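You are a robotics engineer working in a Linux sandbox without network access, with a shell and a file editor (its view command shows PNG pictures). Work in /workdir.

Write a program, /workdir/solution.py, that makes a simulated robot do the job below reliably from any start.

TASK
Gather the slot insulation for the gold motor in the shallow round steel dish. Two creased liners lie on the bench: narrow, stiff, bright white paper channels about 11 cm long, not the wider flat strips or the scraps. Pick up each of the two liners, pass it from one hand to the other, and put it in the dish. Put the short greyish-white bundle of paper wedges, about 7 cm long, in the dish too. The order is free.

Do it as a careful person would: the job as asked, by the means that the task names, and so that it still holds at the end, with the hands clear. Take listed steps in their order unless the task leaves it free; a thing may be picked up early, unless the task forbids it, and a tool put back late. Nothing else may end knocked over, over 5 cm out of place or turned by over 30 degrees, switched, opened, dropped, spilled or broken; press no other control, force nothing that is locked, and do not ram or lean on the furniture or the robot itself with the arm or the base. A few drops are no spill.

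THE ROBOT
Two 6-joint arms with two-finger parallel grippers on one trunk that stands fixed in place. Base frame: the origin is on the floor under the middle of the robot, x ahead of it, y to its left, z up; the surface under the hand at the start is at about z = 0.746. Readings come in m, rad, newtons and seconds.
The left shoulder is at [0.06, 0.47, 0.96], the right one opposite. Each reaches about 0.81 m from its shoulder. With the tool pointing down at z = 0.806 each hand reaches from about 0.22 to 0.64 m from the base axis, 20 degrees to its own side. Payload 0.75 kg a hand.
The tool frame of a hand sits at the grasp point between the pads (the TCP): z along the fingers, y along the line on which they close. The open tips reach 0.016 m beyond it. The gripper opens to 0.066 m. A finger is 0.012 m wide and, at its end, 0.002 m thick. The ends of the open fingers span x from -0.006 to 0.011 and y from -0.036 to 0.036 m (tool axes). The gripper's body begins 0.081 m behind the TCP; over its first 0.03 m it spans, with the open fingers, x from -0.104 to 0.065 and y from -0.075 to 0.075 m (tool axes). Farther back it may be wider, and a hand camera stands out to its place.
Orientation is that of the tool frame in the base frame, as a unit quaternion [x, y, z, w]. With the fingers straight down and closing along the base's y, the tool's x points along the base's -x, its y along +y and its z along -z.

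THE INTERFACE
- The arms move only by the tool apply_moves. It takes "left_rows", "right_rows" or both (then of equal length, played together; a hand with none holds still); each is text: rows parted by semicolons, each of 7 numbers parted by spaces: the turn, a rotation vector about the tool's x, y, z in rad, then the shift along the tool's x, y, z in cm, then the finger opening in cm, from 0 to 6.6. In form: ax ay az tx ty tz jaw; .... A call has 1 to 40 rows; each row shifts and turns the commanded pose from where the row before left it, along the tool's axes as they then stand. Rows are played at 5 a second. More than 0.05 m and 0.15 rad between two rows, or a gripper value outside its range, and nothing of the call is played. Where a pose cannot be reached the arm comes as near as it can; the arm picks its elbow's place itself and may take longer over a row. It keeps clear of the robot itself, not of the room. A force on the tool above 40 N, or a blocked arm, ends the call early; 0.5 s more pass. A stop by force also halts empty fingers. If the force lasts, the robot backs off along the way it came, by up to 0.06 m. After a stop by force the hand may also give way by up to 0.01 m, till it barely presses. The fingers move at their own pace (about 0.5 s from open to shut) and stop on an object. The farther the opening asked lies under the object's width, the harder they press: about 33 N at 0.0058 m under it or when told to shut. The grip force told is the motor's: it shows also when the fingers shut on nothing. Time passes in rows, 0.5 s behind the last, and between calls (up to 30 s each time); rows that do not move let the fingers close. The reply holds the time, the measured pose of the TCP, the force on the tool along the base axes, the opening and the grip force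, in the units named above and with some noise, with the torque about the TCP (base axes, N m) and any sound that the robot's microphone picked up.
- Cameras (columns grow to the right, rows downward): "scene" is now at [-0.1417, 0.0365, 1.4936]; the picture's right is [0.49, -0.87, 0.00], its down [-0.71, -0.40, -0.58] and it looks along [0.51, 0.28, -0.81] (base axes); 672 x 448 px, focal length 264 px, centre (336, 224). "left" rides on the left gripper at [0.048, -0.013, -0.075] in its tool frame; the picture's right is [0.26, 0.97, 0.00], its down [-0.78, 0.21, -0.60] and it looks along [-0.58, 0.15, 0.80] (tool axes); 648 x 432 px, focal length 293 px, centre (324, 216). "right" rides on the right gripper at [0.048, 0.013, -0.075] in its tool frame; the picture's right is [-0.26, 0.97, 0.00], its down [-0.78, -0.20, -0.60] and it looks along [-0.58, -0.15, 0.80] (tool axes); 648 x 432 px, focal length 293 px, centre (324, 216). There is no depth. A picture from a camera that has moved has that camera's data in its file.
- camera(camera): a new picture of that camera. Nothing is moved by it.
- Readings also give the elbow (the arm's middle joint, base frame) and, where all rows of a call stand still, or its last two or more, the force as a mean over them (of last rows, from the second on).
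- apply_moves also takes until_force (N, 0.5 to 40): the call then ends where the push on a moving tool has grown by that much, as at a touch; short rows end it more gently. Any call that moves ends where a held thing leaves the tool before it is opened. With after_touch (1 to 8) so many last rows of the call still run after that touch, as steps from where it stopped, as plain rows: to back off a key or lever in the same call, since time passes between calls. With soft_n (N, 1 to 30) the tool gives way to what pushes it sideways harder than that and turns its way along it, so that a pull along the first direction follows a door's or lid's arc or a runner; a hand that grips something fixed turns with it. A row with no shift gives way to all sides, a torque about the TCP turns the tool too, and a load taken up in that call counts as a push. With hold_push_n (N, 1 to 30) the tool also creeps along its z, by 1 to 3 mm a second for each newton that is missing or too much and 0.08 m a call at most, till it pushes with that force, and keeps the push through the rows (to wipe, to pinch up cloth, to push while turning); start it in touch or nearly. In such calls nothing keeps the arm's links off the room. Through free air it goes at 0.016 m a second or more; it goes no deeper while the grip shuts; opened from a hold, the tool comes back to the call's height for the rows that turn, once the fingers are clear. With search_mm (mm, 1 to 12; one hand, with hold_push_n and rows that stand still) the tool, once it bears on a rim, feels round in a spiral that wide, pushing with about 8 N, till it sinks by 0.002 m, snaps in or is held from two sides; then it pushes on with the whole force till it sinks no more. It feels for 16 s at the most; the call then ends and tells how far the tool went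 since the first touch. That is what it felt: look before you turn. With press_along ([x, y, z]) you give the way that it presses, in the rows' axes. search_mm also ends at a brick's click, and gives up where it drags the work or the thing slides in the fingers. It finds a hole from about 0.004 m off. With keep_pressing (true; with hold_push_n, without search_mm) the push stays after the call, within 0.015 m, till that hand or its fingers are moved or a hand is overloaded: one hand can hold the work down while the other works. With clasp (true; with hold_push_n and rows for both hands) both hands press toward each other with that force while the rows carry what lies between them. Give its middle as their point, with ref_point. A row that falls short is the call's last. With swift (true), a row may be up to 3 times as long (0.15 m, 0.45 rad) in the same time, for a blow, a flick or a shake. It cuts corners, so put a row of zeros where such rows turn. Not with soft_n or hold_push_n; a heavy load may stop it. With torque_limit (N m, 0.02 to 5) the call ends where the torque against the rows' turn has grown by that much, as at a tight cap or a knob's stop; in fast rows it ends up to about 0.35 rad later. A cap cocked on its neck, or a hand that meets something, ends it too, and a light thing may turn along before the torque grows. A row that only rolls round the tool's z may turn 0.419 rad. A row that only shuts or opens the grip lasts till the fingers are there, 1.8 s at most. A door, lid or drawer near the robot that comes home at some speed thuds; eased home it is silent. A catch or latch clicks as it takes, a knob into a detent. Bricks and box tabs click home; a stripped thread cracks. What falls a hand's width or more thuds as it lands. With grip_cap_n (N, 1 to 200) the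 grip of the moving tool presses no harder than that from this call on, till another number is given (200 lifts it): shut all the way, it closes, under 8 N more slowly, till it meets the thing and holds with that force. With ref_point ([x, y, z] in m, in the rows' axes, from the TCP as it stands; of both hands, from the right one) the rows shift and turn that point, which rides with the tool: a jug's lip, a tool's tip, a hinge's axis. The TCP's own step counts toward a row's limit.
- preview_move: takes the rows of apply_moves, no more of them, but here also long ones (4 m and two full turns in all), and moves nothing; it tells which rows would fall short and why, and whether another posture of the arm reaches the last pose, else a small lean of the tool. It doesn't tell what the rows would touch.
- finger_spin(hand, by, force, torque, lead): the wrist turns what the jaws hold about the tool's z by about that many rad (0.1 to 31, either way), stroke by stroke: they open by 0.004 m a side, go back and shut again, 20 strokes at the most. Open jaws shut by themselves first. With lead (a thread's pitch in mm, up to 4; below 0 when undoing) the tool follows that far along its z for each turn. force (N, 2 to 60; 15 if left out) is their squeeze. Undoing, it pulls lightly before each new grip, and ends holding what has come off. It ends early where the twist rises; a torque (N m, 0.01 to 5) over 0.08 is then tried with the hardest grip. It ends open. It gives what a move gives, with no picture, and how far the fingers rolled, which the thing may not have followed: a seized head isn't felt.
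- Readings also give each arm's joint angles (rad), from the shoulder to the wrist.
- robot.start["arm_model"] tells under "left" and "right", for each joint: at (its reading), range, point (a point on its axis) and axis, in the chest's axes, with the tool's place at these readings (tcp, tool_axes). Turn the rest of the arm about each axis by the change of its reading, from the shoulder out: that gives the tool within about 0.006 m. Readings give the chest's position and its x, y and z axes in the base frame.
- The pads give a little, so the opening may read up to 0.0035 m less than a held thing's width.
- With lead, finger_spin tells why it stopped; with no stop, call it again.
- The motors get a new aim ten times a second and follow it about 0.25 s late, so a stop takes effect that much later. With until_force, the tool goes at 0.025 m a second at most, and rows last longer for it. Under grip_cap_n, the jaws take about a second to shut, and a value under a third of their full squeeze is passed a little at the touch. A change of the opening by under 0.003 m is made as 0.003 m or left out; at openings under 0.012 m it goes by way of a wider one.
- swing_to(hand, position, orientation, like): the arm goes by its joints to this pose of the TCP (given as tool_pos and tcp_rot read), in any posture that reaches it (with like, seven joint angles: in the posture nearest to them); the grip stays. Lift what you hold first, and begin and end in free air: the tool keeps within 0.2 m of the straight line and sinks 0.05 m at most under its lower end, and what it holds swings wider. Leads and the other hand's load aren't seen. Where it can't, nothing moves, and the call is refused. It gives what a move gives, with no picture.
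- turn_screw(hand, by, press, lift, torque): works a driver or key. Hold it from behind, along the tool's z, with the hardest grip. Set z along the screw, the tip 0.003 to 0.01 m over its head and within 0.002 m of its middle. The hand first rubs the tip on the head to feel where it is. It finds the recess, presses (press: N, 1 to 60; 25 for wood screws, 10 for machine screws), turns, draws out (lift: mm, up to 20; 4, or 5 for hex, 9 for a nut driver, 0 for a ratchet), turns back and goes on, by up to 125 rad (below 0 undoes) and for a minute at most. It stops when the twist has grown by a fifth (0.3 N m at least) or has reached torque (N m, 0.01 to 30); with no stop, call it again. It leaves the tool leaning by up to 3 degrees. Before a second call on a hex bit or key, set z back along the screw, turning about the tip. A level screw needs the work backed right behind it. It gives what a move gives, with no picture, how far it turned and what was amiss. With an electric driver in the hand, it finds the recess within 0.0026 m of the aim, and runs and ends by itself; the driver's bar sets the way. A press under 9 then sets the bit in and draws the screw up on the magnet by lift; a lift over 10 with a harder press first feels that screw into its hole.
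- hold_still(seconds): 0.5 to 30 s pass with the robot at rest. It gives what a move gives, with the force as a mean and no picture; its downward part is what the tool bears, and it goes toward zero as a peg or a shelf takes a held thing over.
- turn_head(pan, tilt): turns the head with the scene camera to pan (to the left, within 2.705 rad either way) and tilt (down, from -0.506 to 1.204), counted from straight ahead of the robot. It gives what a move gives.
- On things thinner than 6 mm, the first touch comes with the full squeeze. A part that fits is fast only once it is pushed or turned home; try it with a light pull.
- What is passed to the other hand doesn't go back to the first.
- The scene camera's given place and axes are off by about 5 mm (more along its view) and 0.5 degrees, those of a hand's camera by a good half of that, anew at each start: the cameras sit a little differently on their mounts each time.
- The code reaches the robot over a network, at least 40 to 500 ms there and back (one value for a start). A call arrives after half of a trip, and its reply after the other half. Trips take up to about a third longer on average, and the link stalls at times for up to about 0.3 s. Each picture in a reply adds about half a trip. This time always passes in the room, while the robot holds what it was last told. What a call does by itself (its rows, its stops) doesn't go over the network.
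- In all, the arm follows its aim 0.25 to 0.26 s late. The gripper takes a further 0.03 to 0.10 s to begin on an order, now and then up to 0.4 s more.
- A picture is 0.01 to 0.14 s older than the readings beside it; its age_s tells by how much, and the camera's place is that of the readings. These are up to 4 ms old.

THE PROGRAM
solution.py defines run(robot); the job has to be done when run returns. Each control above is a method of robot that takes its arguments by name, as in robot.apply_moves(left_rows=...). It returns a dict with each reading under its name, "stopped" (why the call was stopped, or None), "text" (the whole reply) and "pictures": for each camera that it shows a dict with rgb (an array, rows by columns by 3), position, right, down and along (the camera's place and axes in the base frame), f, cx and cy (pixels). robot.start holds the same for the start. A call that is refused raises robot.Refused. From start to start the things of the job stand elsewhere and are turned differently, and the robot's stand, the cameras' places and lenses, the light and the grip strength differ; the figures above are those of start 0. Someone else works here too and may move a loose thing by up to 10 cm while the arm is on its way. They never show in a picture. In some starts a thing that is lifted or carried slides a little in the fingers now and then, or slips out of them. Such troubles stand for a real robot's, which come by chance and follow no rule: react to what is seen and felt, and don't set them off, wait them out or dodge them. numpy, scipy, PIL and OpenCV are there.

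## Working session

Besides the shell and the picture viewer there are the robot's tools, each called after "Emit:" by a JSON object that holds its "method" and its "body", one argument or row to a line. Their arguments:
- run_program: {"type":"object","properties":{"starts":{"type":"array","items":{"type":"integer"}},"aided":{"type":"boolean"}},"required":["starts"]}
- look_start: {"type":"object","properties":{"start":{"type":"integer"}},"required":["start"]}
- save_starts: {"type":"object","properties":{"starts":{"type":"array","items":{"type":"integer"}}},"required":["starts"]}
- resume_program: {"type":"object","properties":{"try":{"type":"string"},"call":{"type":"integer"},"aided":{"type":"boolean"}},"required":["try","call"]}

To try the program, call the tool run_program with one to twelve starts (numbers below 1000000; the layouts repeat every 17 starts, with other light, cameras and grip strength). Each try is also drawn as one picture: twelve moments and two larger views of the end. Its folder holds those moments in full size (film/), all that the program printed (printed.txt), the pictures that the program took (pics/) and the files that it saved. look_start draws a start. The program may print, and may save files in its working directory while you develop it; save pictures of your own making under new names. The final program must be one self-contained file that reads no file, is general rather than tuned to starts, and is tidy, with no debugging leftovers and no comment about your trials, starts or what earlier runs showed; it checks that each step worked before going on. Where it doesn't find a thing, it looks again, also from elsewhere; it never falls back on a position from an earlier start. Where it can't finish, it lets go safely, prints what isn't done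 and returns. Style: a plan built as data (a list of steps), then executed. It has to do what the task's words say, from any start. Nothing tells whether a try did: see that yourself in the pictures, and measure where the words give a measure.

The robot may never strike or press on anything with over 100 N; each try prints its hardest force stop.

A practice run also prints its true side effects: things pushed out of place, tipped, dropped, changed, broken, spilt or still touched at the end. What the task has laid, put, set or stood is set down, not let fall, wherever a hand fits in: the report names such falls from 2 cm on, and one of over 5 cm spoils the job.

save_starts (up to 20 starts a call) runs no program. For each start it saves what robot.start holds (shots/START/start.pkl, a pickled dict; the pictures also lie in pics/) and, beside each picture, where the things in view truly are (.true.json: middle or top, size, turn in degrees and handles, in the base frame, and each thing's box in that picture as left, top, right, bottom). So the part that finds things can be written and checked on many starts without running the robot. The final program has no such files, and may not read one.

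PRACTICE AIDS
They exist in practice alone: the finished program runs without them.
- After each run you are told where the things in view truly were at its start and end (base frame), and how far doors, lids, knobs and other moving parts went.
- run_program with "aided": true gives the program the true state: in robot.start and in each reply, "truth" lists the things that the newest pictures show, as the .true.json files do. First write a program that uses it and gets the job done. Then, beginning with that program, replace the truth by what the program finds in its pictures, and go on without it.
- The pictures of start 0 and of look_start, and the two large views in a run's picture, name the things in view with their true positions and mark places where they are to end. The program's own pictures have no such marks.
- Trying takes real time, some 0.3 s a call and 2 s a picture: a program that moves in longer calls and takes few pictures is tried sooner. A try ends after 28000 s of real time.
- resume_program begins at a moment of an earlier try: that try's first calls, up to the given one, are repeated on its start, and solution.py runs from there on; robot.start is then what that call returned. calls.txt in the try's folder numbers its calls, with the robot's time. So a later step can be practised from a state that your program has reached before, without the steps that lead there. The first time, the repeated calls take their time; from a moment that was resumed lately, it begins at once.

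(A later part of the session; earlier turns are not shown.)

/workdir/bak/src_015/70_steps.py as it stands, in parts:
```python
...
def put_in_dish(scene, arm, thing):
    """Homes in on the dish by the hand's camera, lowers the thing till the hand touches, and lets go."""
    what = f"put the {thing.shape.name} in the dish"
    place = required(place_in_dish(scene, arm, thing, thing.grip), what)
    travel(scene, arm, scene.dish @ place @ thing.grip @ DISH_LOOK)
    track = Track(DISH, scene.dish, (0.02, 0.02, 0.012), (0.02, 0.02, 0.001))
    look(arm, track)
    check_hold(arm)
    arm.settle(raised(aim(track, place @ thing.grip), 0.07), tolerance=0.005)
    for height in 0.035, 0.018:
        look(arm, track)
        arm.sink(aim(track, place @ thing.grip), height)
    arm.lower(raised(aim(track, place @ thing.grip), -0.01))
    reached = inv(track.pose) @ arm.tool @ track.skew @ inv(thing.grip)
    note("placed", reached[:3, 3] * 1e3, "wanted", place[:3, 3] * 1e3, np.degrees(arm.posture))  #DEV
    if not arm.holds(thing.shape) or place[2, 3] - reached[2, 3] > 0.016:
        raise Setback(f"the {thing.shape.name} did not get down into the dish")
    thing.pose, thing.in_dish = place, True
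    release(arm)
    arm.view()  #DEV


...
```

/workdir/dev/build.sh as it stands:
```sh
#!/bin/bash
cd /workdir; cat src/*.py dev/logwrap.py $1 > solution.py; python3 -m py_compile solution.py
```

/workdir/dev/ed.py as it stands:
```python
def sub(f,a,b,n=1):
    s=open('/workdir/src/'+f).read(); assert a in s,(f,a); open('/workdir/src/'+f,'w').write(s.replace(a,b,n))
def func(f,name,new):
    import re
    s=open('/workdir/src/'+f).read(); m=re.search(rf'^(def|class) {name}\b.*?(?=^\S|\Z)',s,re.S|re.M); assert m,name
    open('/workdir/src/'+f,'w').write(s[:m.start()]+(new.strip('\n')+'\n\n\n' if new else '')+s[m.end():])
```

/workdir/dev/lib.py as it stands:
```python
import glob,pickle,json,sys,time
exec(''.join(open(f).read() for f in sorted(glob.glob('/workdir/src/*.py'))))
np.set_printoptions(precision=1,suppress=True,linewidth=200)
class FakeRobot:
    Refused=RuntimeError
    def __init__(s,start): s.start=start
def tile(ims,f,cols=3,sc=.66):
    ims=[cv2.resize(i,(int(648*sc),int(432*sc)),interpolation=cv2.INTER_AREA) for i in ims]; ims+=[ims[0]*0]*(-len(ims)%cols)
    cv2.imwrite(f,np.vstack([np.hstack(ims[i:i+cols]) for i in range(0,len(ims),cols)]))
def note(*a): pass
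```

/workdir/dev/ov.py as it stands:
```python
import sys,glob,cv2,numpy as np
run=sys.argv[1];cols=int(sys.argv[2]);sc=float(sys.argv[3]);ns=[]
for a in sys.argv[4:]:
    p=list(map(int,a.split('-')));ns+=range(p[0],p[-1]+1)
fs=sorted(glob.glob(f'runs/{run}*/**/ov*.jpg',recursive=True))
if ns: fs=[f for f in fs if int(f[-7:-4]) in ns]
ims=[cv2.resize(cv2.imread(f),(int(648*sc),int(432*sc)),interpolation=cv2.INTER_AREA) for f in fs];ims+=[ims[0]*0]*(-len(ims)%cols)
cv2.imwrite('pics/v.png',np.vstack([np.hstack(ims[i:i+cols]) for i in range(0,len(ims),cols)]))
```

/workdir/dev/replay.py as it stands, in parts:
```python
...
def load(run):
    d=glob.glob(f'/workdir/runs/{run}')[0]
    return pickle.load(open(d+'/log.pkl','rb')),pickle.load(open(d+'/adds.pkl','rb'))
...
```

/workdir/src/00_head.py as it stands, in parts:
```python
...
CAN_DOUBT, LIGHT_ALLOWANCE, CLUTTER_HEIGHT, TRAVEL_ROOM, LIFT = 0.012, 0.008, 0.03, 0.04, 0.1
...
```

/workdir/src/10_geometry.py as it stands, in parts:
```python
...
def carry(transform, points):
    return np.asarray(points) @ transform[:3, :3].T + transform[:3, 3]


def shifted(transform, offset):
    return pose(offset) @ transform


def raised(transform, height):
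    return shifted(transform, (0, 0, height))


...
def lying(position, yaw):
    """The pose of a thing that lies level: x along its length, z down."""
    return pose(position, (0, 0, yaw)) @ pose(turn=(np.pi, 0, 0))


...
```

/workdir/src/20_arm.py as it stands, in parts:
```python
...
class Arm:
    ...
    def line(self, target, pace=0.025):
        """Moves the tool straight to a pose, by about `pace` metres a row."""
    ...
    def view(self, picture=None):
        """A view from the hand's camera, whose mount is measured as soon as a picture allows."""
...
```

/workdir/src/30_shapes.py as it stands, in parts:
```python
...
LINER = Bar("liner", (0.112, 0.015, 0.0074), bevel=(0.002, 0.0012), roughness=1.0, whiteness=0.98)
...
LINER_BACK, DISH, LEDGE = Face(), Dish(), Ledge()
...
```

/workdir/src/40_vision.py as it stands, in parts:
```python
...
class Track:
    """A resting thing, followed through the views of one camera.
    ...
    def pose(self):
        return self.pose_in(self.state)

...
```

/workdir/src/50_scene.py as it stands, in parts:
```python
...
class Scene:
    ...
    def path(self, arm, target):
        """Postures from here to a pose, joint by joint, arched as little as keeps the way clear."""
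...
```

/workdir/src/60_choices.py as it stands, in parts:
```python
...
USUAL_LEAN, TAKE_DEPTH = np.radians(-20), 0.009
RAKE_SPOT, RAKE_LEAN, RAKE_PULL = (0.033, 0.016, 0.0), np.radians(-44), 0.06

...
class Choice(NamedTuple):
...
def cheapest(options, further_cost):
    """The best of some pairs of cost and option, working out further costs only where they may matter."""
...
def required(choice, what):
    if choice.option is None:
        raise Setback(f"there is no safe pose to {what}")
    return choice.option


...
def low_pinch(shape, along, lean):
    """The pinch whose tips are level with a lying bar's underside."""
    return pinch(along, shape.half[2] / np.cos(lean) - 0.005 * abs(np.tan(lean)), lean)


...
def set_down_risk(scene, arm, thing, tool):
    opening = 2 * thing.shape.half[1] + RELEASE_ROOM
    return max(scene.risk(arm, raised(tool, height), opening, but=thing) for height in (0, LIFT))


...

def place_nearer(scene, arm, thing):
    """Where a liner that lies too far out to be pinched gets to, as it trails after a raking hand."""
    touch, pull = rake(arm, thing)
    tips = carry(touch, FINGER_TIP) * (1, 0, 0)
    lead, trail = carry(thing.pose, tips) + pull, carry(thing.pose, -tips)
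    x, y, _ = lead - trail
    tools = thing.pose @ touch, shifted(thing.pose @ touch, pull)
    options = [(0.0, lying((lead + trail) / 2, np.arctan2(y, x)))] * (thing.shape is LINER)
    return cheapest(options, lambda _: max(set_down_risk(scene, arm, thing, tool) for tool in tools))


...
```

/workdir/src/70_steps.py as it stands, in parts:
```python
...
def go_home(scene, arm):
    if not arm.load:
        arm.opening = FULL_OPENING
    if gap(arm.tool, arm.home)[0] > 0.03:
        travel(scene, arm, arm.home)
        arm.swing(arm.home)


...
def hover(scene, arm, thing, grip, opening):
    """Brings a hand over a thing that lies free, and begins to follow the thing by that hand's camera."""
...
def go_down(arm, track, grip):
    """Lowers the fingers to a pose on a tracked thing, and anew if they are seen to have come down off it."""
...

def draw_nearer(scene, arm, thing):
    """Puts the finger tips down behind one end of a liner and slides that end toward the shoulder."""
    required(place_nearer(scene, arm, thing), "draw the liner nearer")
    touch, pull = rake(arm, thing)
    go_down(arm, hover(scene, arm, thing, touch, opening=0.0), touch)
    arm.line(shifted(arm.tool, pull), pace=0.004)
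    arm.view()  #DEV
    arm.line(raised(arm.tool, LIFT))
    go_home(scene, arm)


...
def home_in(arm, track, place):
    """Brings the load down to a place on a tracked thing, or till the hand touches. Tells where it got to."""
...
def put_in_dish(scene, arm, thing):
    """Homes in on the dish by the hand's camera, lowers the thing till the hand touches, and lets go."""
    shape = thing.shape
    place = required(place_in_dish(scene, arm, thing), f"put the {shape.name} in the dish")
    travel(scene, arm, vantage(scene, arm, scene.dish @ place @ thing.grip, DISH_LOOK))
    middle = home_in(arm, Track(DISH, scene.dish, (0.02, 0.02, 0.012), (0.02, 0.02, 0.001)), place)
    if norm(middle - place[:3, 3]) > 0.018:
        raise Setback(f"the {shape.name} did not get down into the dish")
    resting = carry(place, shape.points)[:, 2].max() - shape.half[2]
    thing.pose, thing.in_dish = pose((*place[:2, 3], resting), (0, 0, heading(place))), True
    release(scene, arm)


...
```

```bash
cd /workdir; awk '$1<=97' runs/034_start10009/notes.txt | grep -E "dish|s (pick|draw|lay|hand)|touch|placed|plan|travel" | cut -c1-150; python3 dev/ov.py 034_start10009 3 .66 1 2 4 16 18 19 28 29 30 32 34 42
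```

```text
  7 travel right arch 0.0 off [-0.8 -0.9 -1.6] [-46.3 -95.3  92.7   0.2  92.9  -0.7]
 10 survey 1 dish [ 715.5 -714.2  763.6] can False [ 777.9 -540.9] [ 592.  -622.3] [ 572.5 -816.8]
 11 travel left arch 0.0 off [ 0.9 -1.2 -3.4] [ 45.6 -95.3  93.   -0.   92.8   0.2]
 14 survey 2 dish [ 715.5 -714.2  763.6] can False [ 777.9 -540.9] [ 592.  -622.3] [ 572.5 -816.8]
 14 plan 1 28.68
 14 plan 2 5.09
 14 plan 0 inf
 14 21s pick_up right 1
 15 travel right arch 0.0 off [-0.2  0.3 -1.7] [-26.9 -39.7  58.    8.4  70.4 -79.9]
 26 touch [ 0.  -0.4 -0.7] grip [  0.   0. 180.]
 28 47s lay_on_ledge right 1
 29 travel right arch 0.0 off [ 0.4 -1.  -2.3] [  73.   -50.2   59.5   -0.1   81.1 -107.2]
 42 placed [-15.7  -0.2  -3.4] wanted [-16.    0.   -3.7] [  72.2  -43.3   67.     2.    67.9 -110. ]
 47 travel right arch 0.0 off [0.8 0.2 0. ] [-45.7 -95.8  92.9  -0.   92.4   0.2]
 48 84s pick_up left 1
 50 travel left arch 0.0 off [ 1.9 -0.1 -4.6] [-70.7 -48.4  56.9   0.2  81.9 109.2]
 61 touch [-0.2  0.6 -1.4] grip [0. 0. 0.]
 63 111s hand_over right 1
 64 travel left arch 0.0 off [ 0.2  0.3 -1.5] [-39.7 -45.4  98.2  41.3 -60.   66.3]
 65 travel right arch 0.0 off [-0.   1.  -0.7] [ 44.7 -54.3 118.3 -37.4 -68.5 105.6]
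 80 travel left arch 0.0 off [-0.5 -0.2  0.2] [ 45.8 -95.7  92.7   0.1  92.9   0. ]
 81 155s put_in_dish right 1
 82 travel right arch 0.0 off [0.6 0.6 1. ] [-19.2 -53.1  86.7  -2.   15.3   2.1]
 83 #16 dish ok 0.82 d [-15.4  48.9   4.7] r [-0.  -0.2 -0. ] skew [ 2.4 -1.8  0.4] sz [0.2 2. ] play [-0.  -0.1  0.1]
 86 #18 dish ok 0.97 d [-13.6  56.5   6. ] r [-0.2  0.1  0. ] skew [ 0.3 -1.9  0.4] sz [0.4 2.5] play [ 0.1 -0.1  0. ]
 88 #19 dish ok 0.94 d [-14.9  56.    6.5] r [-0.6 -0.2  0. ] skew [ 0.6 -1.8  0.4] sz [0.  1.5] play [-0.2  0.8  0.2]
 97 placed [  7.   -9.1 -11.1] wanted [  3.8 -10.3  -3.7] [-14.2 -25.6  57.8 -15.1  15.4  16.2]
```

View /workdir/pics/v.png

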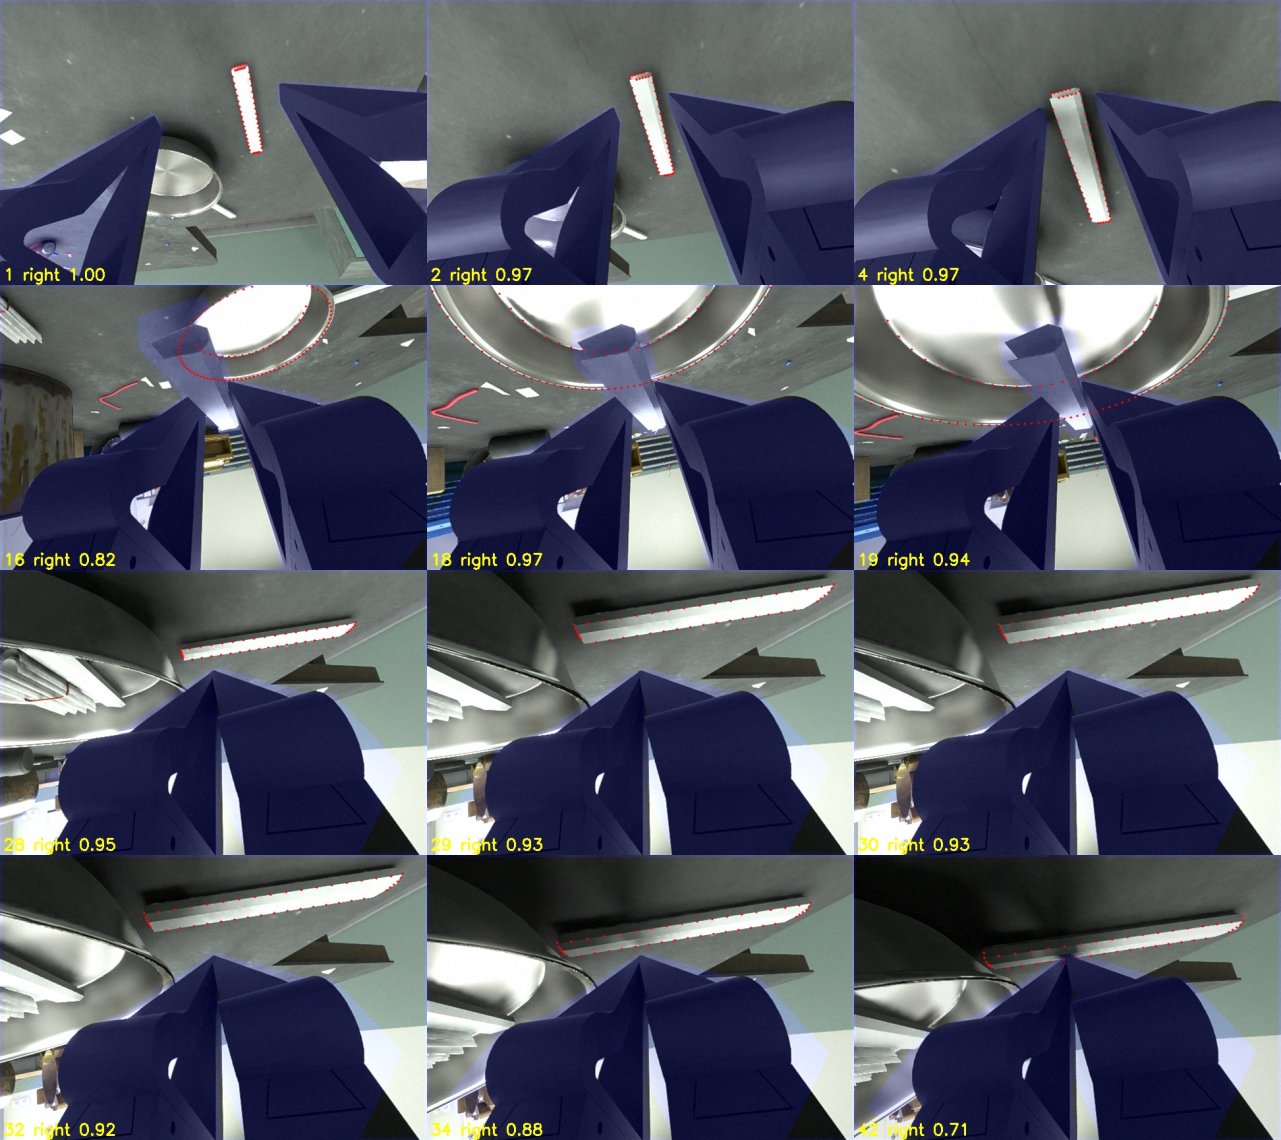

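```bash
cd /workdir; python3 - <<'E'
import pickle,sys
sys.path.insert(0,'dev')
from lib import *
ims=[]
for r in '033','034':
    L=pickle.load(open(f'runs/{r}_start10009/log.pkl','rb'))
    a=[(i,r['pictures']['right']['rgb'][...,::-1]) for i,(nm,k,r) in enumerate(L) if i>14 and nm=='camera' and k['camera']=='right']
    print([i for i,_ in a][:18]); ims+=[a[k][1] for k in (0,1,3)]
    for i in range(15,32):
        nm,k,q=L[i]
        if nm=='apply_moves' and r=='034': print(i,np.array(q['right_tool_pos'])*1e3,q['right_ft_force'])
tile([np.ascontiguousarray(i) for i in ims],'pics/v.png',3,.66)
E
```

```text
[16, 18, 21, 26, 30, 31, 33, 35, 45, 66, 68, 70, 79, 80, 82, 84, 96, 100]
[16, 18, 21, 26, 30, 31, 33, 35, 45, 66, 68, 73, 83, 84, 86, 88, 100, 104]
15 [ 541.3 -682.8  863.7] [-17.6, 7.6, 1.9]
17 [ 539.8 -658.5  819.7] [4.0, -2.7, 5.0]
19 [ 547.6 -648.6  808.4] [-22.5, 6.1, 1.6]
20 [ 546.5 -647.9  788.9] [5.3, -0.8, 5.3]
22 [ 547.  -647.9  784.6] [6.3, -2.4, 5.3]
23 [ 545.9 -647.2  780.5] [-2.8, 1.8, 4.8]
24 [ 548.3 -648.2  777.6] [-20.6, 9.0, 4.6]
25 [ 547.4 -648.5  776.4] [6.6, -1.9, 4.4]
27 [ 547.2 -648.8  775.6] [0.6, 0.1, 5.7]
28 [ 545.3 -648.5  871. ] [-2.5, 2.9, -8.5]
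29 [203.7  -1.  946.6] [4.2, 11.2, -2.5]
```

View /workdir/pics/v.png

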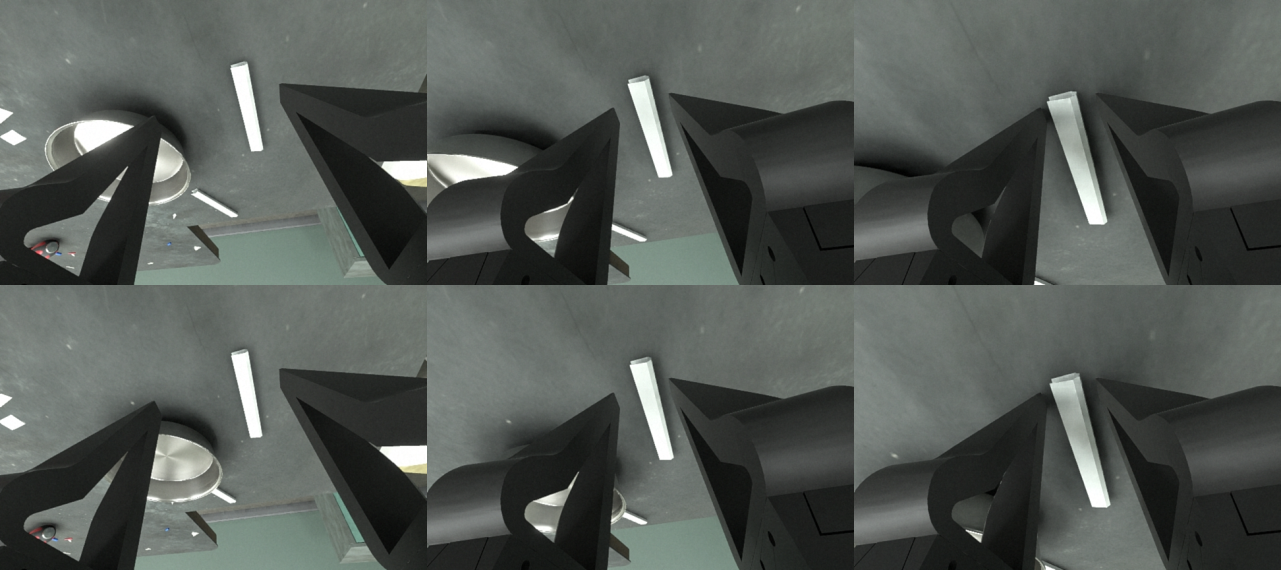

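```bash
cd /workdir; python3 - <<'E'
import sys; sys.path.insert(0,'dev')
from ed import *
f='60_choices.py'
func(f,'rake','')
sub(f,'RAKE_SPOT, RAKE_LEAN, RAKE_PULL = (0.033, 0.016, 0.0), np.radians(-44), 0.06','RAKE_SPOTS, RAKE_BEYOND, RAKE_LEAN, RAKE_PULL = (0.033, 0.016, 0.0), 0.016, np.radians(-44), 0.06')
func(f,'place_nearer','''def rake_pull(arm, thing):
    toward = (arm.chain.shoulder - thing.pose[:3, 3]) * (1, 1, 0)
    return RAKE_PULL * toward / norm(toward)


def grip_to_rake(scene, arm, thing):
    """Where shut fingers that lean out from the shoulder best stand behind a liner."""
    x, y, _ = carry(inv(thing.pose), arm.chain.shoulder)
    leaning = pose(turn=(0, 0, np.arctan2(y, x))) @ low_pinch(LINER, 0, RAKE_LEAN)
    options = [(0.6 * rank, shifted(leaning, np.copysign((along, RAKE_BEYOND, 0), (x, -y, 0))))
               for rank, along in enumerate(RAKE_SPOTS) if thing.shape is LINER]
    places = [shifted(thing.pose, share * rake_pull(arm, thing)) for share in (0, 0.5, 1)]
    return cheapest(options, lambda grip: max(set_down_risk(scene, arm, thing, place @ grip) for place in places))


def place_nearer(scene, arm, thing):
    """About where a liner gets to when its nearer end is raked in and the other trails after."""
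    cost, grip = grip_to_rake(scene, arm, thing)
    ends = [carry(thing.pose, (side * RAKE_SPOTS[0], 0, 0)) for side in (-1, 1)]
    lead, trail = sorted(ends, key=lambda end: norm(end - arm.chain.shoulder))
    run = lead + rake_pull(arm, thing) - trail
    return Choice() if grip is None else Choice(cost, lying(trail + run / 2, np.arctan2(run[1], run[0])))''')
func('70_steps.py','draw_nearer','''def draw_nearer(scene, arm, thing):
    """Puts the finger tips down behind a liner that lies too far out to be pinched, and slides it nearer."""
    grip = required(grip_to_rake(scene, arm, thing), "draw the liner nearer")
    go_down(arm, hover(scene, arm, thing, grip, opening=0.0), grip)
    arm.line(shifted(arm.tool, rake_pull(arm, thing)), pace=0.004)
    arm.view()  #DEV
    arm.line(raised(arm.tool, LIFT))
    go_home(scene, arm)''')
sub('70_steps.py','''    middle = home_in(arm, Track(DISH, scene.dish, (0.02, 0.02, 0.012), (0.02, 0.02, 0.001)), place)
''','''    track = Track(DISH, scene.dish, (0.02, 0.02, 0.012), (0.02, 0.02, 0.001))
    middle = home_in(arm, track, place)
    scene.dish = lying(track.pose[:3, 3], 0)
''')
E
dev/build.sh; for o in 0 .015; do OUT=$o python3 dev/t_plan2.py 10009; done; grep -A8 -m1 hand_over runs/034_start3005/notes.txt | cut -c1-170;  grep -m2 -A1 -E "take|#9 " runs/034_start3005/notes.txt | cut -c1-170; python3 dev/ov.py 034_start3005 2 1 5 6 7 9
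```

```text
10009 10s | R 1.4 0/46/c0 LEDGE 0.8 | L 1.6 0/46/c0 meet 4.1 -36/3 put 2.1 z-4 | DRAW 2.7 UNFINISHED
10009 8s | R 1.5 0/46/c0 LEDGE 0.8 | L 1.6 0/46/c0 meet 4.1 -36/3 put 2.9 z-4 | DRAW 4.0 UNFINISHED
 20 38s hand_over left 1
 20 meet [340.   -0.  964.7] -15.0 lean -24.0
 21 travel right arch 0.0 off [-0.8  0.7 -2.2] [ 40.7 -50.9 101.7 -50.1 -61.6 -61.3]
 22 travel left arch 0.0 off [-1.8  0.6 -4.8] [ -38.   -56.3  115.8   61.4  -74.4 -116.8]
 23 #5 liner ok 0.9 d [-29.2   1.9   3.3] r [-0.7 -4.1 -2.4] skew [0.4 1.4 1.1] sz [ 0.  -5.3] play [-0.1  0.  -0. ]
 26 #6 liner ok 0.69 d [-28.3   1.9   3.6] r [-0.4 -4.5  1. ] skew [-1.9  0.4  4.5] sz [ 0.1 -7.9] play [ 0.1  1.5 -0.7]
 29 #7 liner ok 0.8 d [-37.8   4.3   5.3] r [-1.8  5.5  2. ] skew [-0.5  7.3  5.6] sz [ 0.3 -9.8] play [-1.8 -0.3 -0.9]
 30 take [ 0.5 -0.5 -0.8] [ 0.3 -0.  -0.1]
 31 closed left 14.1 12.5
 30 take [ 0.5 -0.5 -0.8] [ 0.3 -0.  -0.1]
 31 closed left 14.1 12.5
--
 38 #9 liner ok 0.9 d [-2.4 -0.1  2.2] r [-0.3  4.1 -0.7] skew [ 0. -0.  0.] sz [-0.  2.] play [ 0.   1.3 -0.2]
 40 #10 dish ok 0.99 d [ 5.  -6.2 -4.4] r [ 0.  -0.2  0. ] skew [1.4 1.1 1.3] sz [ 0.6 -0.5] play [ 0.   0.1 -0.3]
```

View /workdir/pics/v.png

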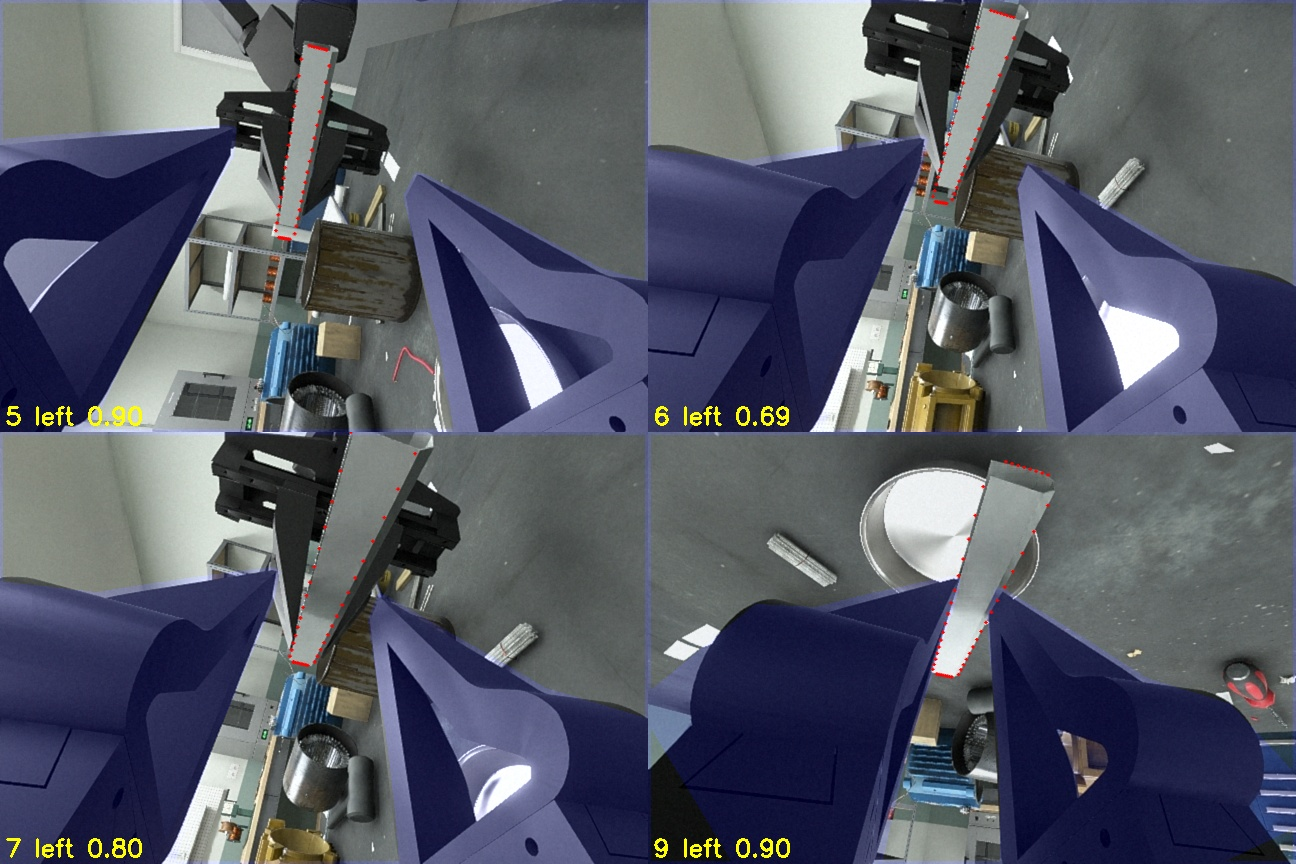

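```bash
cd /workdir; python3 dev/t_plan2.py a > /tmp/a.txt & python3 dev/t_plan2.py b > /tmp/b.txt; wait; cat /tmp/a.txt /tmp/b.txt | grep -E "c12|c6|DRAW|UNFIN|FAIL|INFEA" | cut -c1-230; cat /tmp/a.txt /tmp/b.txt | awk '{print $2}' | tr '\n' ' '; cp -r src bak/src_035
```

```text
0 13s | R 3.3 0/39/c6 meet 1.2 -20/1 put 0.6 z-4 | L 0.2 0/39/c0 meet 1.1 -41/8 put 4.8 z-11 | R 4.7 -36/9/c0 put 2.7 z-22 
7 7s | L 3.9 -8/39/c0 meet 2.0 -15/0 put 0.3 z-4 | R 1.8 30/40/c0 BENCH 1.0 | L 1.2 -16/38/c0 meet 2.0 -15/0 put 0.3 z-4 | R 4.0 0/0/c6 put 0.3 z-14 
4 15s | R 1.0 -16/38/c0 meet 1.6 -28/2 put 1.2 z-4 | L 5.3 0/39/c6 meet 1.3 -28/2 put 2.6 z-11 | R 1.9 -30/3/c0 put 0.8 z-22 
13s 10s 10s 12s 9s 14s 15s 9s 7s 10s 10s 9s 9s 14s 15s 13s 8s 16s 13s 12s 15s 15s 12s 13s 11s 18s 10s 11s 13s 6s 9s 11s 13s 11s 
```

Emit:
{"method": "run_program", "body": {
  "starts": [10009,4001,4002,4003,4004,4005,4006,4007,4008,4009]
}}

```text
start 10009: the program ran to its end; ended at 508 s after 293 calls; force stops 0; side effects: none; picture: runs/035_start10009/film.png
truly, at the start (base frame, m): creased slot liner middle [0.756, -0.537, 0.764], turned 164.0 degrees; steel parts dish middle [0.694, -0.705, 0.781], turned 124.0 degrees; creased slot liner middle [0.574, -0.617, 0.764], turned 141.0 degrees; short wedge bundle middle [0.549, -0.805, 0.767], turned 51.0 degrees
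truly, at the end (base frame, m): creased slot liner middle [0.686, -0.721, 0.781], turned -113.0 degrees; steel parts dish middle [0.695, -0.705, 0.781], turned 124.0 degrees; creased slot liner middle [0.704, -0.687, 0.777], turned 63.0 degrees; short wedge bundle middle [0.691, -0.701, 0.784], turned 66.0 degrees
Both liners and the wedge bundle are in the dish.

start 4001: the program ran to its end; ended at 547 s after 212 calls; force stops 0; side effects: none; picture: runs/035_start4001/film.png
truly, at the start (base frame, m): creased slot liner middle [0.35, 0.123, 0.761], turned 68.0 degrees; steel parts dish middle [0.535, 0.083, 0.779], turned -19.0 degrees; creased slot liner middle [0.357, 0.055, 0.761], turned 90.0 degrees; short wedge bundle middle [0.524, -0.173, 0.765], turned 87.0 degrees; open varnish can middle [0.663, -0.288, 0.843], turned 107.0 degrees
truly, at the end (base frame, m): creased slot liner middle [0.536, 0.081, 0.781], turned 143.0 degrees; steel parts dish middle [0.535, 0.083, 0.779], turned -19.0 degrees; creased slot liner middle [0.544, 0.089, 0.775], turned 58.0 degrees; short wedge bundle middle [0.521, 0.065, 0.79], turned 139.0 degrees; flat liner blank middle [0.514, -0.673, 0.758], its own corners [[0.531, -0.617, 0.758], [0.497, -0.617, 0.758], [0.496, -0.729, 0.758], [0.53, -0.729, 0.758]], 100% lying open; flat liner blank middle [0.521, -0.538, 0.758], its own corners [[0.543, -0.484, 0.758], [0.509, -0.481, 0.758], [0.499, -0.593, 0.758], [0.533, -0.596, 0.758]], 100% lying open
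Setback in confirm: a wedge bundle lies beside the dish
Not done: a wedge bundle is not in the dish.

start 4002: the program ran to its end; ended at 349 s after 176 calls; force stops 0; side effects: none; picture: runs/035_start4002/film.png
truly, at the start (base frame, m): creased slot liner middle [0.32, -0.091, 0.746], turned -97.0 degrees; steel parts dish middle [0.505, -0.304, 0.763], turned 118.0 degrees; creased slot liner middle [0.25, -0.297, 0.746], turned -60.0 degrees; short wedge bundle middle [0.262, -0.417, 0.749], turned 48.0 degrees; open varnish can middle [0.296, -0.594, 0.827], turned 68.0 degrees; paper scrap middle [0.438, -0.463, 0.743], turned 48.0 degrees; paper offcut middle [0.471, -0.455, 0.742], its own corners [[0.465, -0.442, 0.742], [0.456, -0.455, 0.742], [0.477, -0.469, 0.742], [0.486, -0.456, 0.742]], 100% lying open; red wire offcut middle [0.44, -0.536, 0.744], turned 48.0 degrees; paper scrap middle [0.716, -0.078, 0.743], turned 48.0 degrees
truly, at the end (base frame, m): creased slot liner middle [0.507, -0.315, 0.759], turned -88.0 degrees; steel parts dish middle [0.505, -0.304, 0.763], turned 118.0 degrees; creased slot liner middle [0.505, -0.291, 0.759], turned -89.0 degrees; short wedge bundle middle [0.509, -0.303, 0.77], turned -89.0 degrees; open varnish can middle [0.296, -0.594, 0.827], turned 68.0 degrees; paper scrap middle [0.438, -0.463, 0.743], turned 48.0 degrees; red wire offcut middle [0.44, -0.536, 0.744], turned 48.0 degrees; paper offcut middle [0.471, -0.455, 0.742], its own corners [[0.465, -0.442, 0.742], [0.456, -0.455, 0.742], [0.477, -0.469, 0.742], [0.486, -0.456, 0.742]], 100% lying open; flat steel bar middle [0.252, -0.693, 0.747], turned 101.0 degrees; cotton tape bobbin middle [0.333,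 -0.786, 0.778], turned 7.0 degrees
Both liners and the wedge bundle are in the dish.

start 4003: the program ran to its end; ended at 279 s after 138 calls; force stops 0; side effects: none; picture: runs/035_start4003/film.png
truly, at the start (base frame, m): creased slot liner middle [0.23, 0.146, 0.751], turned -111.0 degrees; steel parts dish middle [0.458, -0.02, 0.768], turned -107.0 degrees; creased slot liner middle [0.28, 0.053, 0.751], turned 88.0 degrees; short wedge bundle middle [0.401, -0.136, 0.754], turned 86.0 degrees; open varnish can middle [0.538, -0.253, 0.832], turned 106.0 degrees; paper scrap middle [0.51, 0.221, 0.748], turned 86.0 degrees; paper scrap middle [0.568, -0.063, 0.748], turned 86.0 degrees; red wire offcut middle [0.615, -0.118, 0.749], turned 86.0 degrees; paper offcut middle [0.589, -0.036, 0.748], its own corners [[0.576, -0.029, 0.747], [0.577, -0.045, 0.747], [0.602, -0.043, 0.747], [0.601, -0.027, 0.747]], 100% lying open; white wire offcut middle [0.505, -0.372, 0.749], turned 86.0 degrees; flat steel bar middle [0.566, -0.358, 0.753], turned 140.0 degrees; cotton tape bobbin middle [0.686, -0.381, 0.783], turned 46.0 degrees; flat liner blank middle [0.392, -0.502, 0.748], its own corners [[0.415, -0.448, 0.747], [0.381, -0.444, 0.747], [0.37, -0.555, 0.747], [0.403, -0.559, 0.748]], 100% lying open; crumpled paper scrap middle [0.762, 0.117, 0.749], turned 106.0 degrees; wooden tamping stick middle [0.504, -0.507, 0.754], turned 71.0 degrees
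truly, at the end (base frame, m): creased slot liner middle [0.454, -0.011, 0.764], turned 130.0 degrees; steel parts dish middle [0.459, -0.02, 0.768], turned -106.0 degrees; creased slot liner middle [0.468, -0.026, 0.764], turned -50.0 degrees; short wedge bundle middle [0.457, -0.022, 0.776], turned 141.0 degrees; flat liner blank middle [0.392, -0.502, 0.748], its own corners [[0.415, -0.448, 0.747], [0.381, -0.444, 0.747], [0.37, -0.555, 0.747], [0.403, -0.559, 0.748]], 100% lying open; wooden tamping stick middle [0.504, -0.507, 0.754], turned 71.0 degrees; flat liner blank middle [0.383, -0.636, 0.748], its own corners [[0.401, -0.581, 0.747], [0.367, -0.58, 0.747], [0.365, -0.692, 0.747], [0.399, -0.693, 0.747]], 100% lying open; white wire offcut middle [0.505, -0.372, 0.749], turned 86.0 degrees; open varnish can middle [0.538, -0.253, 0.832], turned 106.0 degrees; flat steel bar middle [0.566, -0.358, 0.753], turned 140.0 degrees; flux tin lid middle [0.614, -0.623, 0.802], turned -114.0 degrees; spiral notebook middle [0.662, -0.568, 0.806], turned 158.0 degrees; solder flux tin middle [0.614, -0.623, 0.776], turned -114.0 degrees
Both liners and the wedge bundle are in the dish.

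start 4004: the program ran to its end; ended at 309 s after 139 calls; force stops 0; side effects: none; picture: runs/035_start4004/film.png
truly, at the start (base frame, m): creased slot liner middle [0.472, 0.174, 0.758], turned -116.0 degrees; steel parts dish middle [0.479, -0.038, 0.775], turned 16.0 degrees; creased slot liner middle [0.309, -0.08, 0.758], turned 60.0 degrees; short wedge bundle middle [0.471, -0.188, 0.761], turned 89.0 degrees; open varnish can middle [0.613, -0.298, 0.839], turned 109.0 degrees; paper scrap middle [0.634, -0.107, 0.755], turned 89.0 degrees; paper offcut middle [0.654, -0.079, 0.755], its own corners [[0.64, -0.073, 0.754], [0.642, -0.089, 0.754], [0.667, -0.086, 0.754], [0.665, -0.07, 0.754]], 100% lying open; red wire offcut middle [0.683, -0.16, 0.756], turned 89.0 degrees
truly, at the end (base frame, m): creased slot liner middle [0.491, -0.05, 0.771], turned -51.0 degrees; steel parts dish middle [0.479, -0.038, 0.775], turned 16.0 degrees; creased slot liner middle [0.478, -0.036, 0.777], turned 41.0 degrees; short wedge bundle middle [0.473, -0.042, 0.786], turned 132.0 degrees; flat liner blank middle [0.48, -0.554, 0.755], its own corners [[0.5, -0.499, 0.754], [0.466, -0.497, 0.754], [0.46, -0.609, 0.754], [0.494, -0.611, 0.755]], 100% lying open; white wire offcut middle [0.586, -0.418, 0.756], turned 89.0 degrees; flat liner blank middle [0.477, -0.689, 0.755], its own corners [[0.492, -0.632, 0.754], [0.458, -0.633, 0.754], [0.462, -0.745, 0.754], [0.496, -0.744, 0.754]], 100% lying open; wooden tamping stick middle [0.592, -0.553, 0.761], turned 73.0 degrees; open varnish can middle [0.613, -0.298, 0.839], turned 109.0 degrees
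Both liners and the wedge bundle are in the dish.

start 4005: the program ran to its end; ended at 273 s after 149 calls; force stops 0; side effects: none; picture: runs/035_start4005/film.png
truly, at the start (base frame, m): creased slot liner middle [0.402, 0.172, 0.746], turned -133.0 degrees; steel parts dish middle [0.571, -0.04, 0.763], turned 60.0 degrees; creased slot liner middle [0.391, -0.024, 0.746], turned -110.0 degrees; short wedge bundle middle [0.423, -0.22, 0.749], turned 84.0 degrees; open varnish can middle [0.555, -0.343, 0.827], turned 104.0 degrees; paper scrap middle [0.593, -0.154, 0.743], turned 84.0 degrees; paper offcut middle [0.615, -0.128, 0.742], its own corners [[0.602, -0.121, 0.742], [0.602, -0.137, 0.742], [0.628, -0.136, 0.742], [0.627, -0.12, 0.742]], 100% lying open; red wire offcut middle [0.637, -0.211, 0.744], turned 84.0 degrees; white wire offcut middle [0.517, -0.46, 0.743], turned 84.0 degrees; flat steel bar middle [0.578, -0.449, 0.747], turned 137.0 degrees; paper scrap middle [0.591, 0.321, 0.743], turned 84.0 degrees
truly, at the end (base frame, m): creased slot liner middle [0.58, -0.05, 0.759], turned -48.0 degrees; steel parts dish middle [0.571, -0.04, 0.763], turned 60.0 degrees; creased slot liner middle [0.566, -0.03, 0.759], turned -49.0 degrees; short wedge bundle middle [0.566, -0.047, 0.77], turned 129.0 degrees; flat liner blank middle [0.399, -0.585, 0.743], its own corners [[0.424, -0.532, 0.742], [0.391, -0.527, 0.742], [0.374, -0.638, 0.742], [0.408, -0.643, 0.742]], 100% lying open; open varnish can middle [0.555, -0.343, 0.827], turned 104.0 degrees; white wire offcut middle [0.517, -0.46, 0.743], turned 84.0 degrees; wooden tamping stick middle [0.511, -0.595, 0.749], turned 68.0 degrees; flat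 steel bar middle [0.578, -0.449, 0.747], turned 137.0 degrees; flat liner blank middle [0.384, -0.719, 0.743], its own corners [[0.404, -0.664, 0.742], [0.371, -0.662, 0.742], [0.364, -0.774, 0.742], [0.398, -0.776, 0.742]], 100% lying open
Both liners and the wedge bundle are in the dish.

start 4006: the program ran to its end; ended at 273 s after 144 calls; force stops 0; side effects: none; picture: runs/035_start4006/film.png
truly, at the start (base frame, m): creased slot liner middle [0.498, 0.074, 0.756], turned 101.0 degrees; steel parts dish middle [0.581, -0.058, 0.773], turned 80.0 degrees; creased slot liner middle [0.34, 0.024, 0.756], turned -138.0 degrees; short wedge bundle middle [0.517, -0.197, 0.759], turned 85.0 degrees; open varnish can middle [0.652, -0.317, 0.837], turned 105.0 degrees; paper scrap middle [0.685, -0.127, 0.753], turned 85.0 degrees; white wire offcut middle [0.616, -0.435, 0.754], turned 85.0 degrees
truly, at the end (base frame, m): creased slot liner middle [0.576, -0.047, 0.769], turned 123.0 degrees; steel parts dish middle [0.581, -0.058, 0.773], turned 80.0 degrees; creased slot liner middle [0.589, -0.067, 0.769], turned -57.0 degrees; short wedge bundle middle [0.578, -0.06, 0.781], turned 132.0 degrees; flat liner blank middle [0.5, -0.562, 0.753], its own corners [[0.524, -0.509, 0.752], [0.491, -0.504, 0.752], [0.476, -0.615, 0.752], [0.51, -0.62, 0.753]], 100% lying open; flat liner blank middle [0.488, -0.696, 0.753], its own corners [[0.507, -0.641, 0.752], [0.473, -0.64, 0.752], [0.469, -0.752, 0.752], [0.502, -0.753, 0.752]], 100% lying open; wooden tamping stick middle [0.612, -0.57, 0.759], turned 69.0 degrees; white wire offcut middle [0.616, -0.435, 0.754], turned 85.0 degrees; open varnish can middle [0.652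, -0.317, 0.837], turned 105.0 degrees
Both liners and the wedge bundle are in the dish.

start 4007: the program ran to its end; ended at 290 s after 155 calls; force stops 0; side effects: none; picture: runs/035_start4007/film.png
truly, at the start (base frame, m): creased slot liner middle [0.3, 0.048, 0.761], turned 12.0 degrees; steel parts dish middle [0.51, -0.028, 0.778], turned 91.0 degrees; creased slot liner middle [0.279, -0.102, 0.761], turned 163.0 degrees; short wedge bundle middle [0.486, -0.178, 0.764], turned 91.0 degrees; open varnish can middle [0.633, -0.283, 0.842], turned 111.0 degrees; white wire offcut middle [0.61, -0.404, 0.759], turned 91.0 degrees; paper scrap middle [0.647, -0.091, 0.758], turned 91.0 degrees; paper scrap middle [0.566, 0.187, 0.758], turned 91.0 degrees
truly, at the end (base frame, m): creased slot liner middle [0.523, -0.042, 0.774], turned 131.0 degrees; steel parts dish middle [0.51, -0.027, 0.778], turned 91.0 degrees; creased slot liner middle [0.5, -0.013, 0.774], turned -51.0 degrees; short wedge bundle middle [0.503, -0.029, 0.782], turned 129.0 degrees; flat liner blank middle [0.508, -0.543, 0.758], its own corners [[0.526, -0.487, 0.757], [0.492, -0.486, 0.757], [0.49, -0.598, 0.757], [0.524, -0.599, 0.757]], 100% lying open; flat liner blank middle [0.51, -0.678, 0.758], its own corners [[0.523, -0.621, 0.757], [0.489, -0.623, 0.757], [0.496, -0.735, 0.757], [0.53, -0.732, 0.757]], 100% lying open; white wire offcut middle [0.61, -0.404, 0.759], turned 91.0 degrees; wooden tamping stick middle [0.62, -0.538, 0.764], turned 75.0 degrees; open varnish can middle [0.633, -0.283, 0.842], turned 111.0 degrees
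Both liners and the wedge bundle are in the dish.

start 4008: the program ran to its end; ended at 301 s after 136 calls; force stops 0; side effects: none; picture: runs/035_start4008/film.png
truly, at the start (base frame, m): creased slot liner middle [0.407, 0.206, 0.746], turned -151.0 degrees; steel parts dish middle [0.482, 0.043, 0.763], turned 169.0 degrees; creased slot liner middle [0.335, 0.02, 0.746], turned -174.0 degrees; short wedge bundle middle [0.45, -0.131, 0.749], turned 96.0 degrees; paper scrap middle [0.498, 0.24, 0.743], turned 96.0 degrees; open varnish can middle [0.605, -0.223, 0.827], turned 116.0 degrees; paper scrap middle [0.602, -0.03, 0.743], turned 96.0 degrees; paper offcut middle [0.619, 0.0, 0.742], its own corners [[0.604, 0.004, 0.742], [0.608, -0.011, 0.742], [0.633, -0.005, 0.742], [0.629, 0.01, 0.742]], 100% lying open; red wire offcut middle [0.658, -0.077, 0.744], turned 96.0 degrees; white wire offcut middle [0.592, -0.345, 0.743], turned 96.0 degrees
truly, at the end (base frame, m): creased slot liner middle [0.484, 0.047, 0.765], turned -42.0 degrees; steel parts dish middle [0.482, 0.043, 0.763], turned 169.0 degrees; creased slot liner middle [0.491, 0.051, 0.759], turned 51.0 degrees; short wedge bundle middle [0.47, 0.034, 0.774], turned 138.0 degrees; flat liner blank middle [0.502, -0.492, 0.743], its own corners [[0.516, -0.435, 0.742], [0.482, -0.437, 0.742], [0.489, -0.549, 0.742], [0.523, -0.547, 0.742]], 100% lying open; flat liner blank middle [0.516, -0.626, 0.743], its own corners [[0.524, -0.569, 0.742], [0.49, -0.574, 0.742], [0.507, -0.684, 0.742], [0.541, -0.679, 0.742]], 100% lying open; wooden tamping stick middle [0.614, -0.478, 0.749], turned 80.0 degrees; white wire offcut middle [0.592, -0.345,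 0.743], turned 96.0 degrees
Both liners and the wedge bundle are in the dish.

start 4009: the program ran to its end; ended at 847 s after 292 calls; force stops 0; side effects: liner was dropped, not set down; creased slot liner was let fall 19 cm into its place; picture: runs/035_start4009/film.png
truly, at the start (base frame, m): creased slot liner middle [0.301, 0.118, 0.745], turned 133.0 degrees; steel parts dish middle [0.491, -0.009, 0.762], turned 87.0 degrees; creased slot liner middle [0.205, -0.014, 0.745], turned -124.0 degrees; short wedge bundle middle [0.422, -0.164, 0.748], turned 88.0 degrees; paper scrap middle [0.586, -0.085, 0.742], turned 88.0 degrees; paper offcut middle [0.606, -0.058, 0.741], its own corners [[0.592, -0.051, 0.741], [0.594, -0.067, 0.741], [0.619, -0.064, 0.741], [0.618, -0.048, 0.741]], 100% lying open; open varnish can middle [0.563, -0.276, 0.826], turned 108.0 degrees
truly, at the end (base frame, m): creased slot liner middle [0.499, -0.014, 0.758], turned -50.0 degrees; steel parts dish middle [0.491, -0.009, 0.762], turned 87.0 degrees; creased slot liner middle [0.334, -0.086, 0.745], turned -56.0 degrees; short wedge bundle middle [0.422, -0.164, 0.748], turned 88.0 degrees; flat liner blank middle [0.421, -0.665, 0.742], its own corners [[0.437, -0.608, 0.741], [0.403, -0.609, 0.741], [0.405, -0.721, 0.741], [0.439, -0.72, 0.741]], 100% lying open; flat liner blank middle [0.426, -0.53, 0.742], its own corners [[0.447, -0.475, 0.741], [0.413, -0.473, 0.741], [0.405, -0.584, 0.741], [0.439, -0.587, 0.741]], 100% lying open
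Setback in hand_over: the liner is not where the left hand looked for it
Setback in hand_over: the left hand missed the liner
Setback in hand_over: the liner is not where the left hand looked for it
Setback in hand_over: the liner is not where the left hand looked for it
Setback in hand_over: the liner is not where the left hand looked for it
Setback in hand_over: the liner is not where the left hand looked for it
Setback in hand_over: the liner is not where the left hand looked for it
Setback in hand_over: the liner is not where the left hand looked for it
Setback in hand_over: the liner is not where the left hand looked for it
Setback in hand_over: the liner is not where the left hand looked for it
Setback in hand_over: the liner is not where the left hand looked for it
Setback in hand_over: the liner is not where the left hand looked for it
Not done: a liner is not in the dish; a wedge bundle is not in the dish; a liner was not passed over.
```

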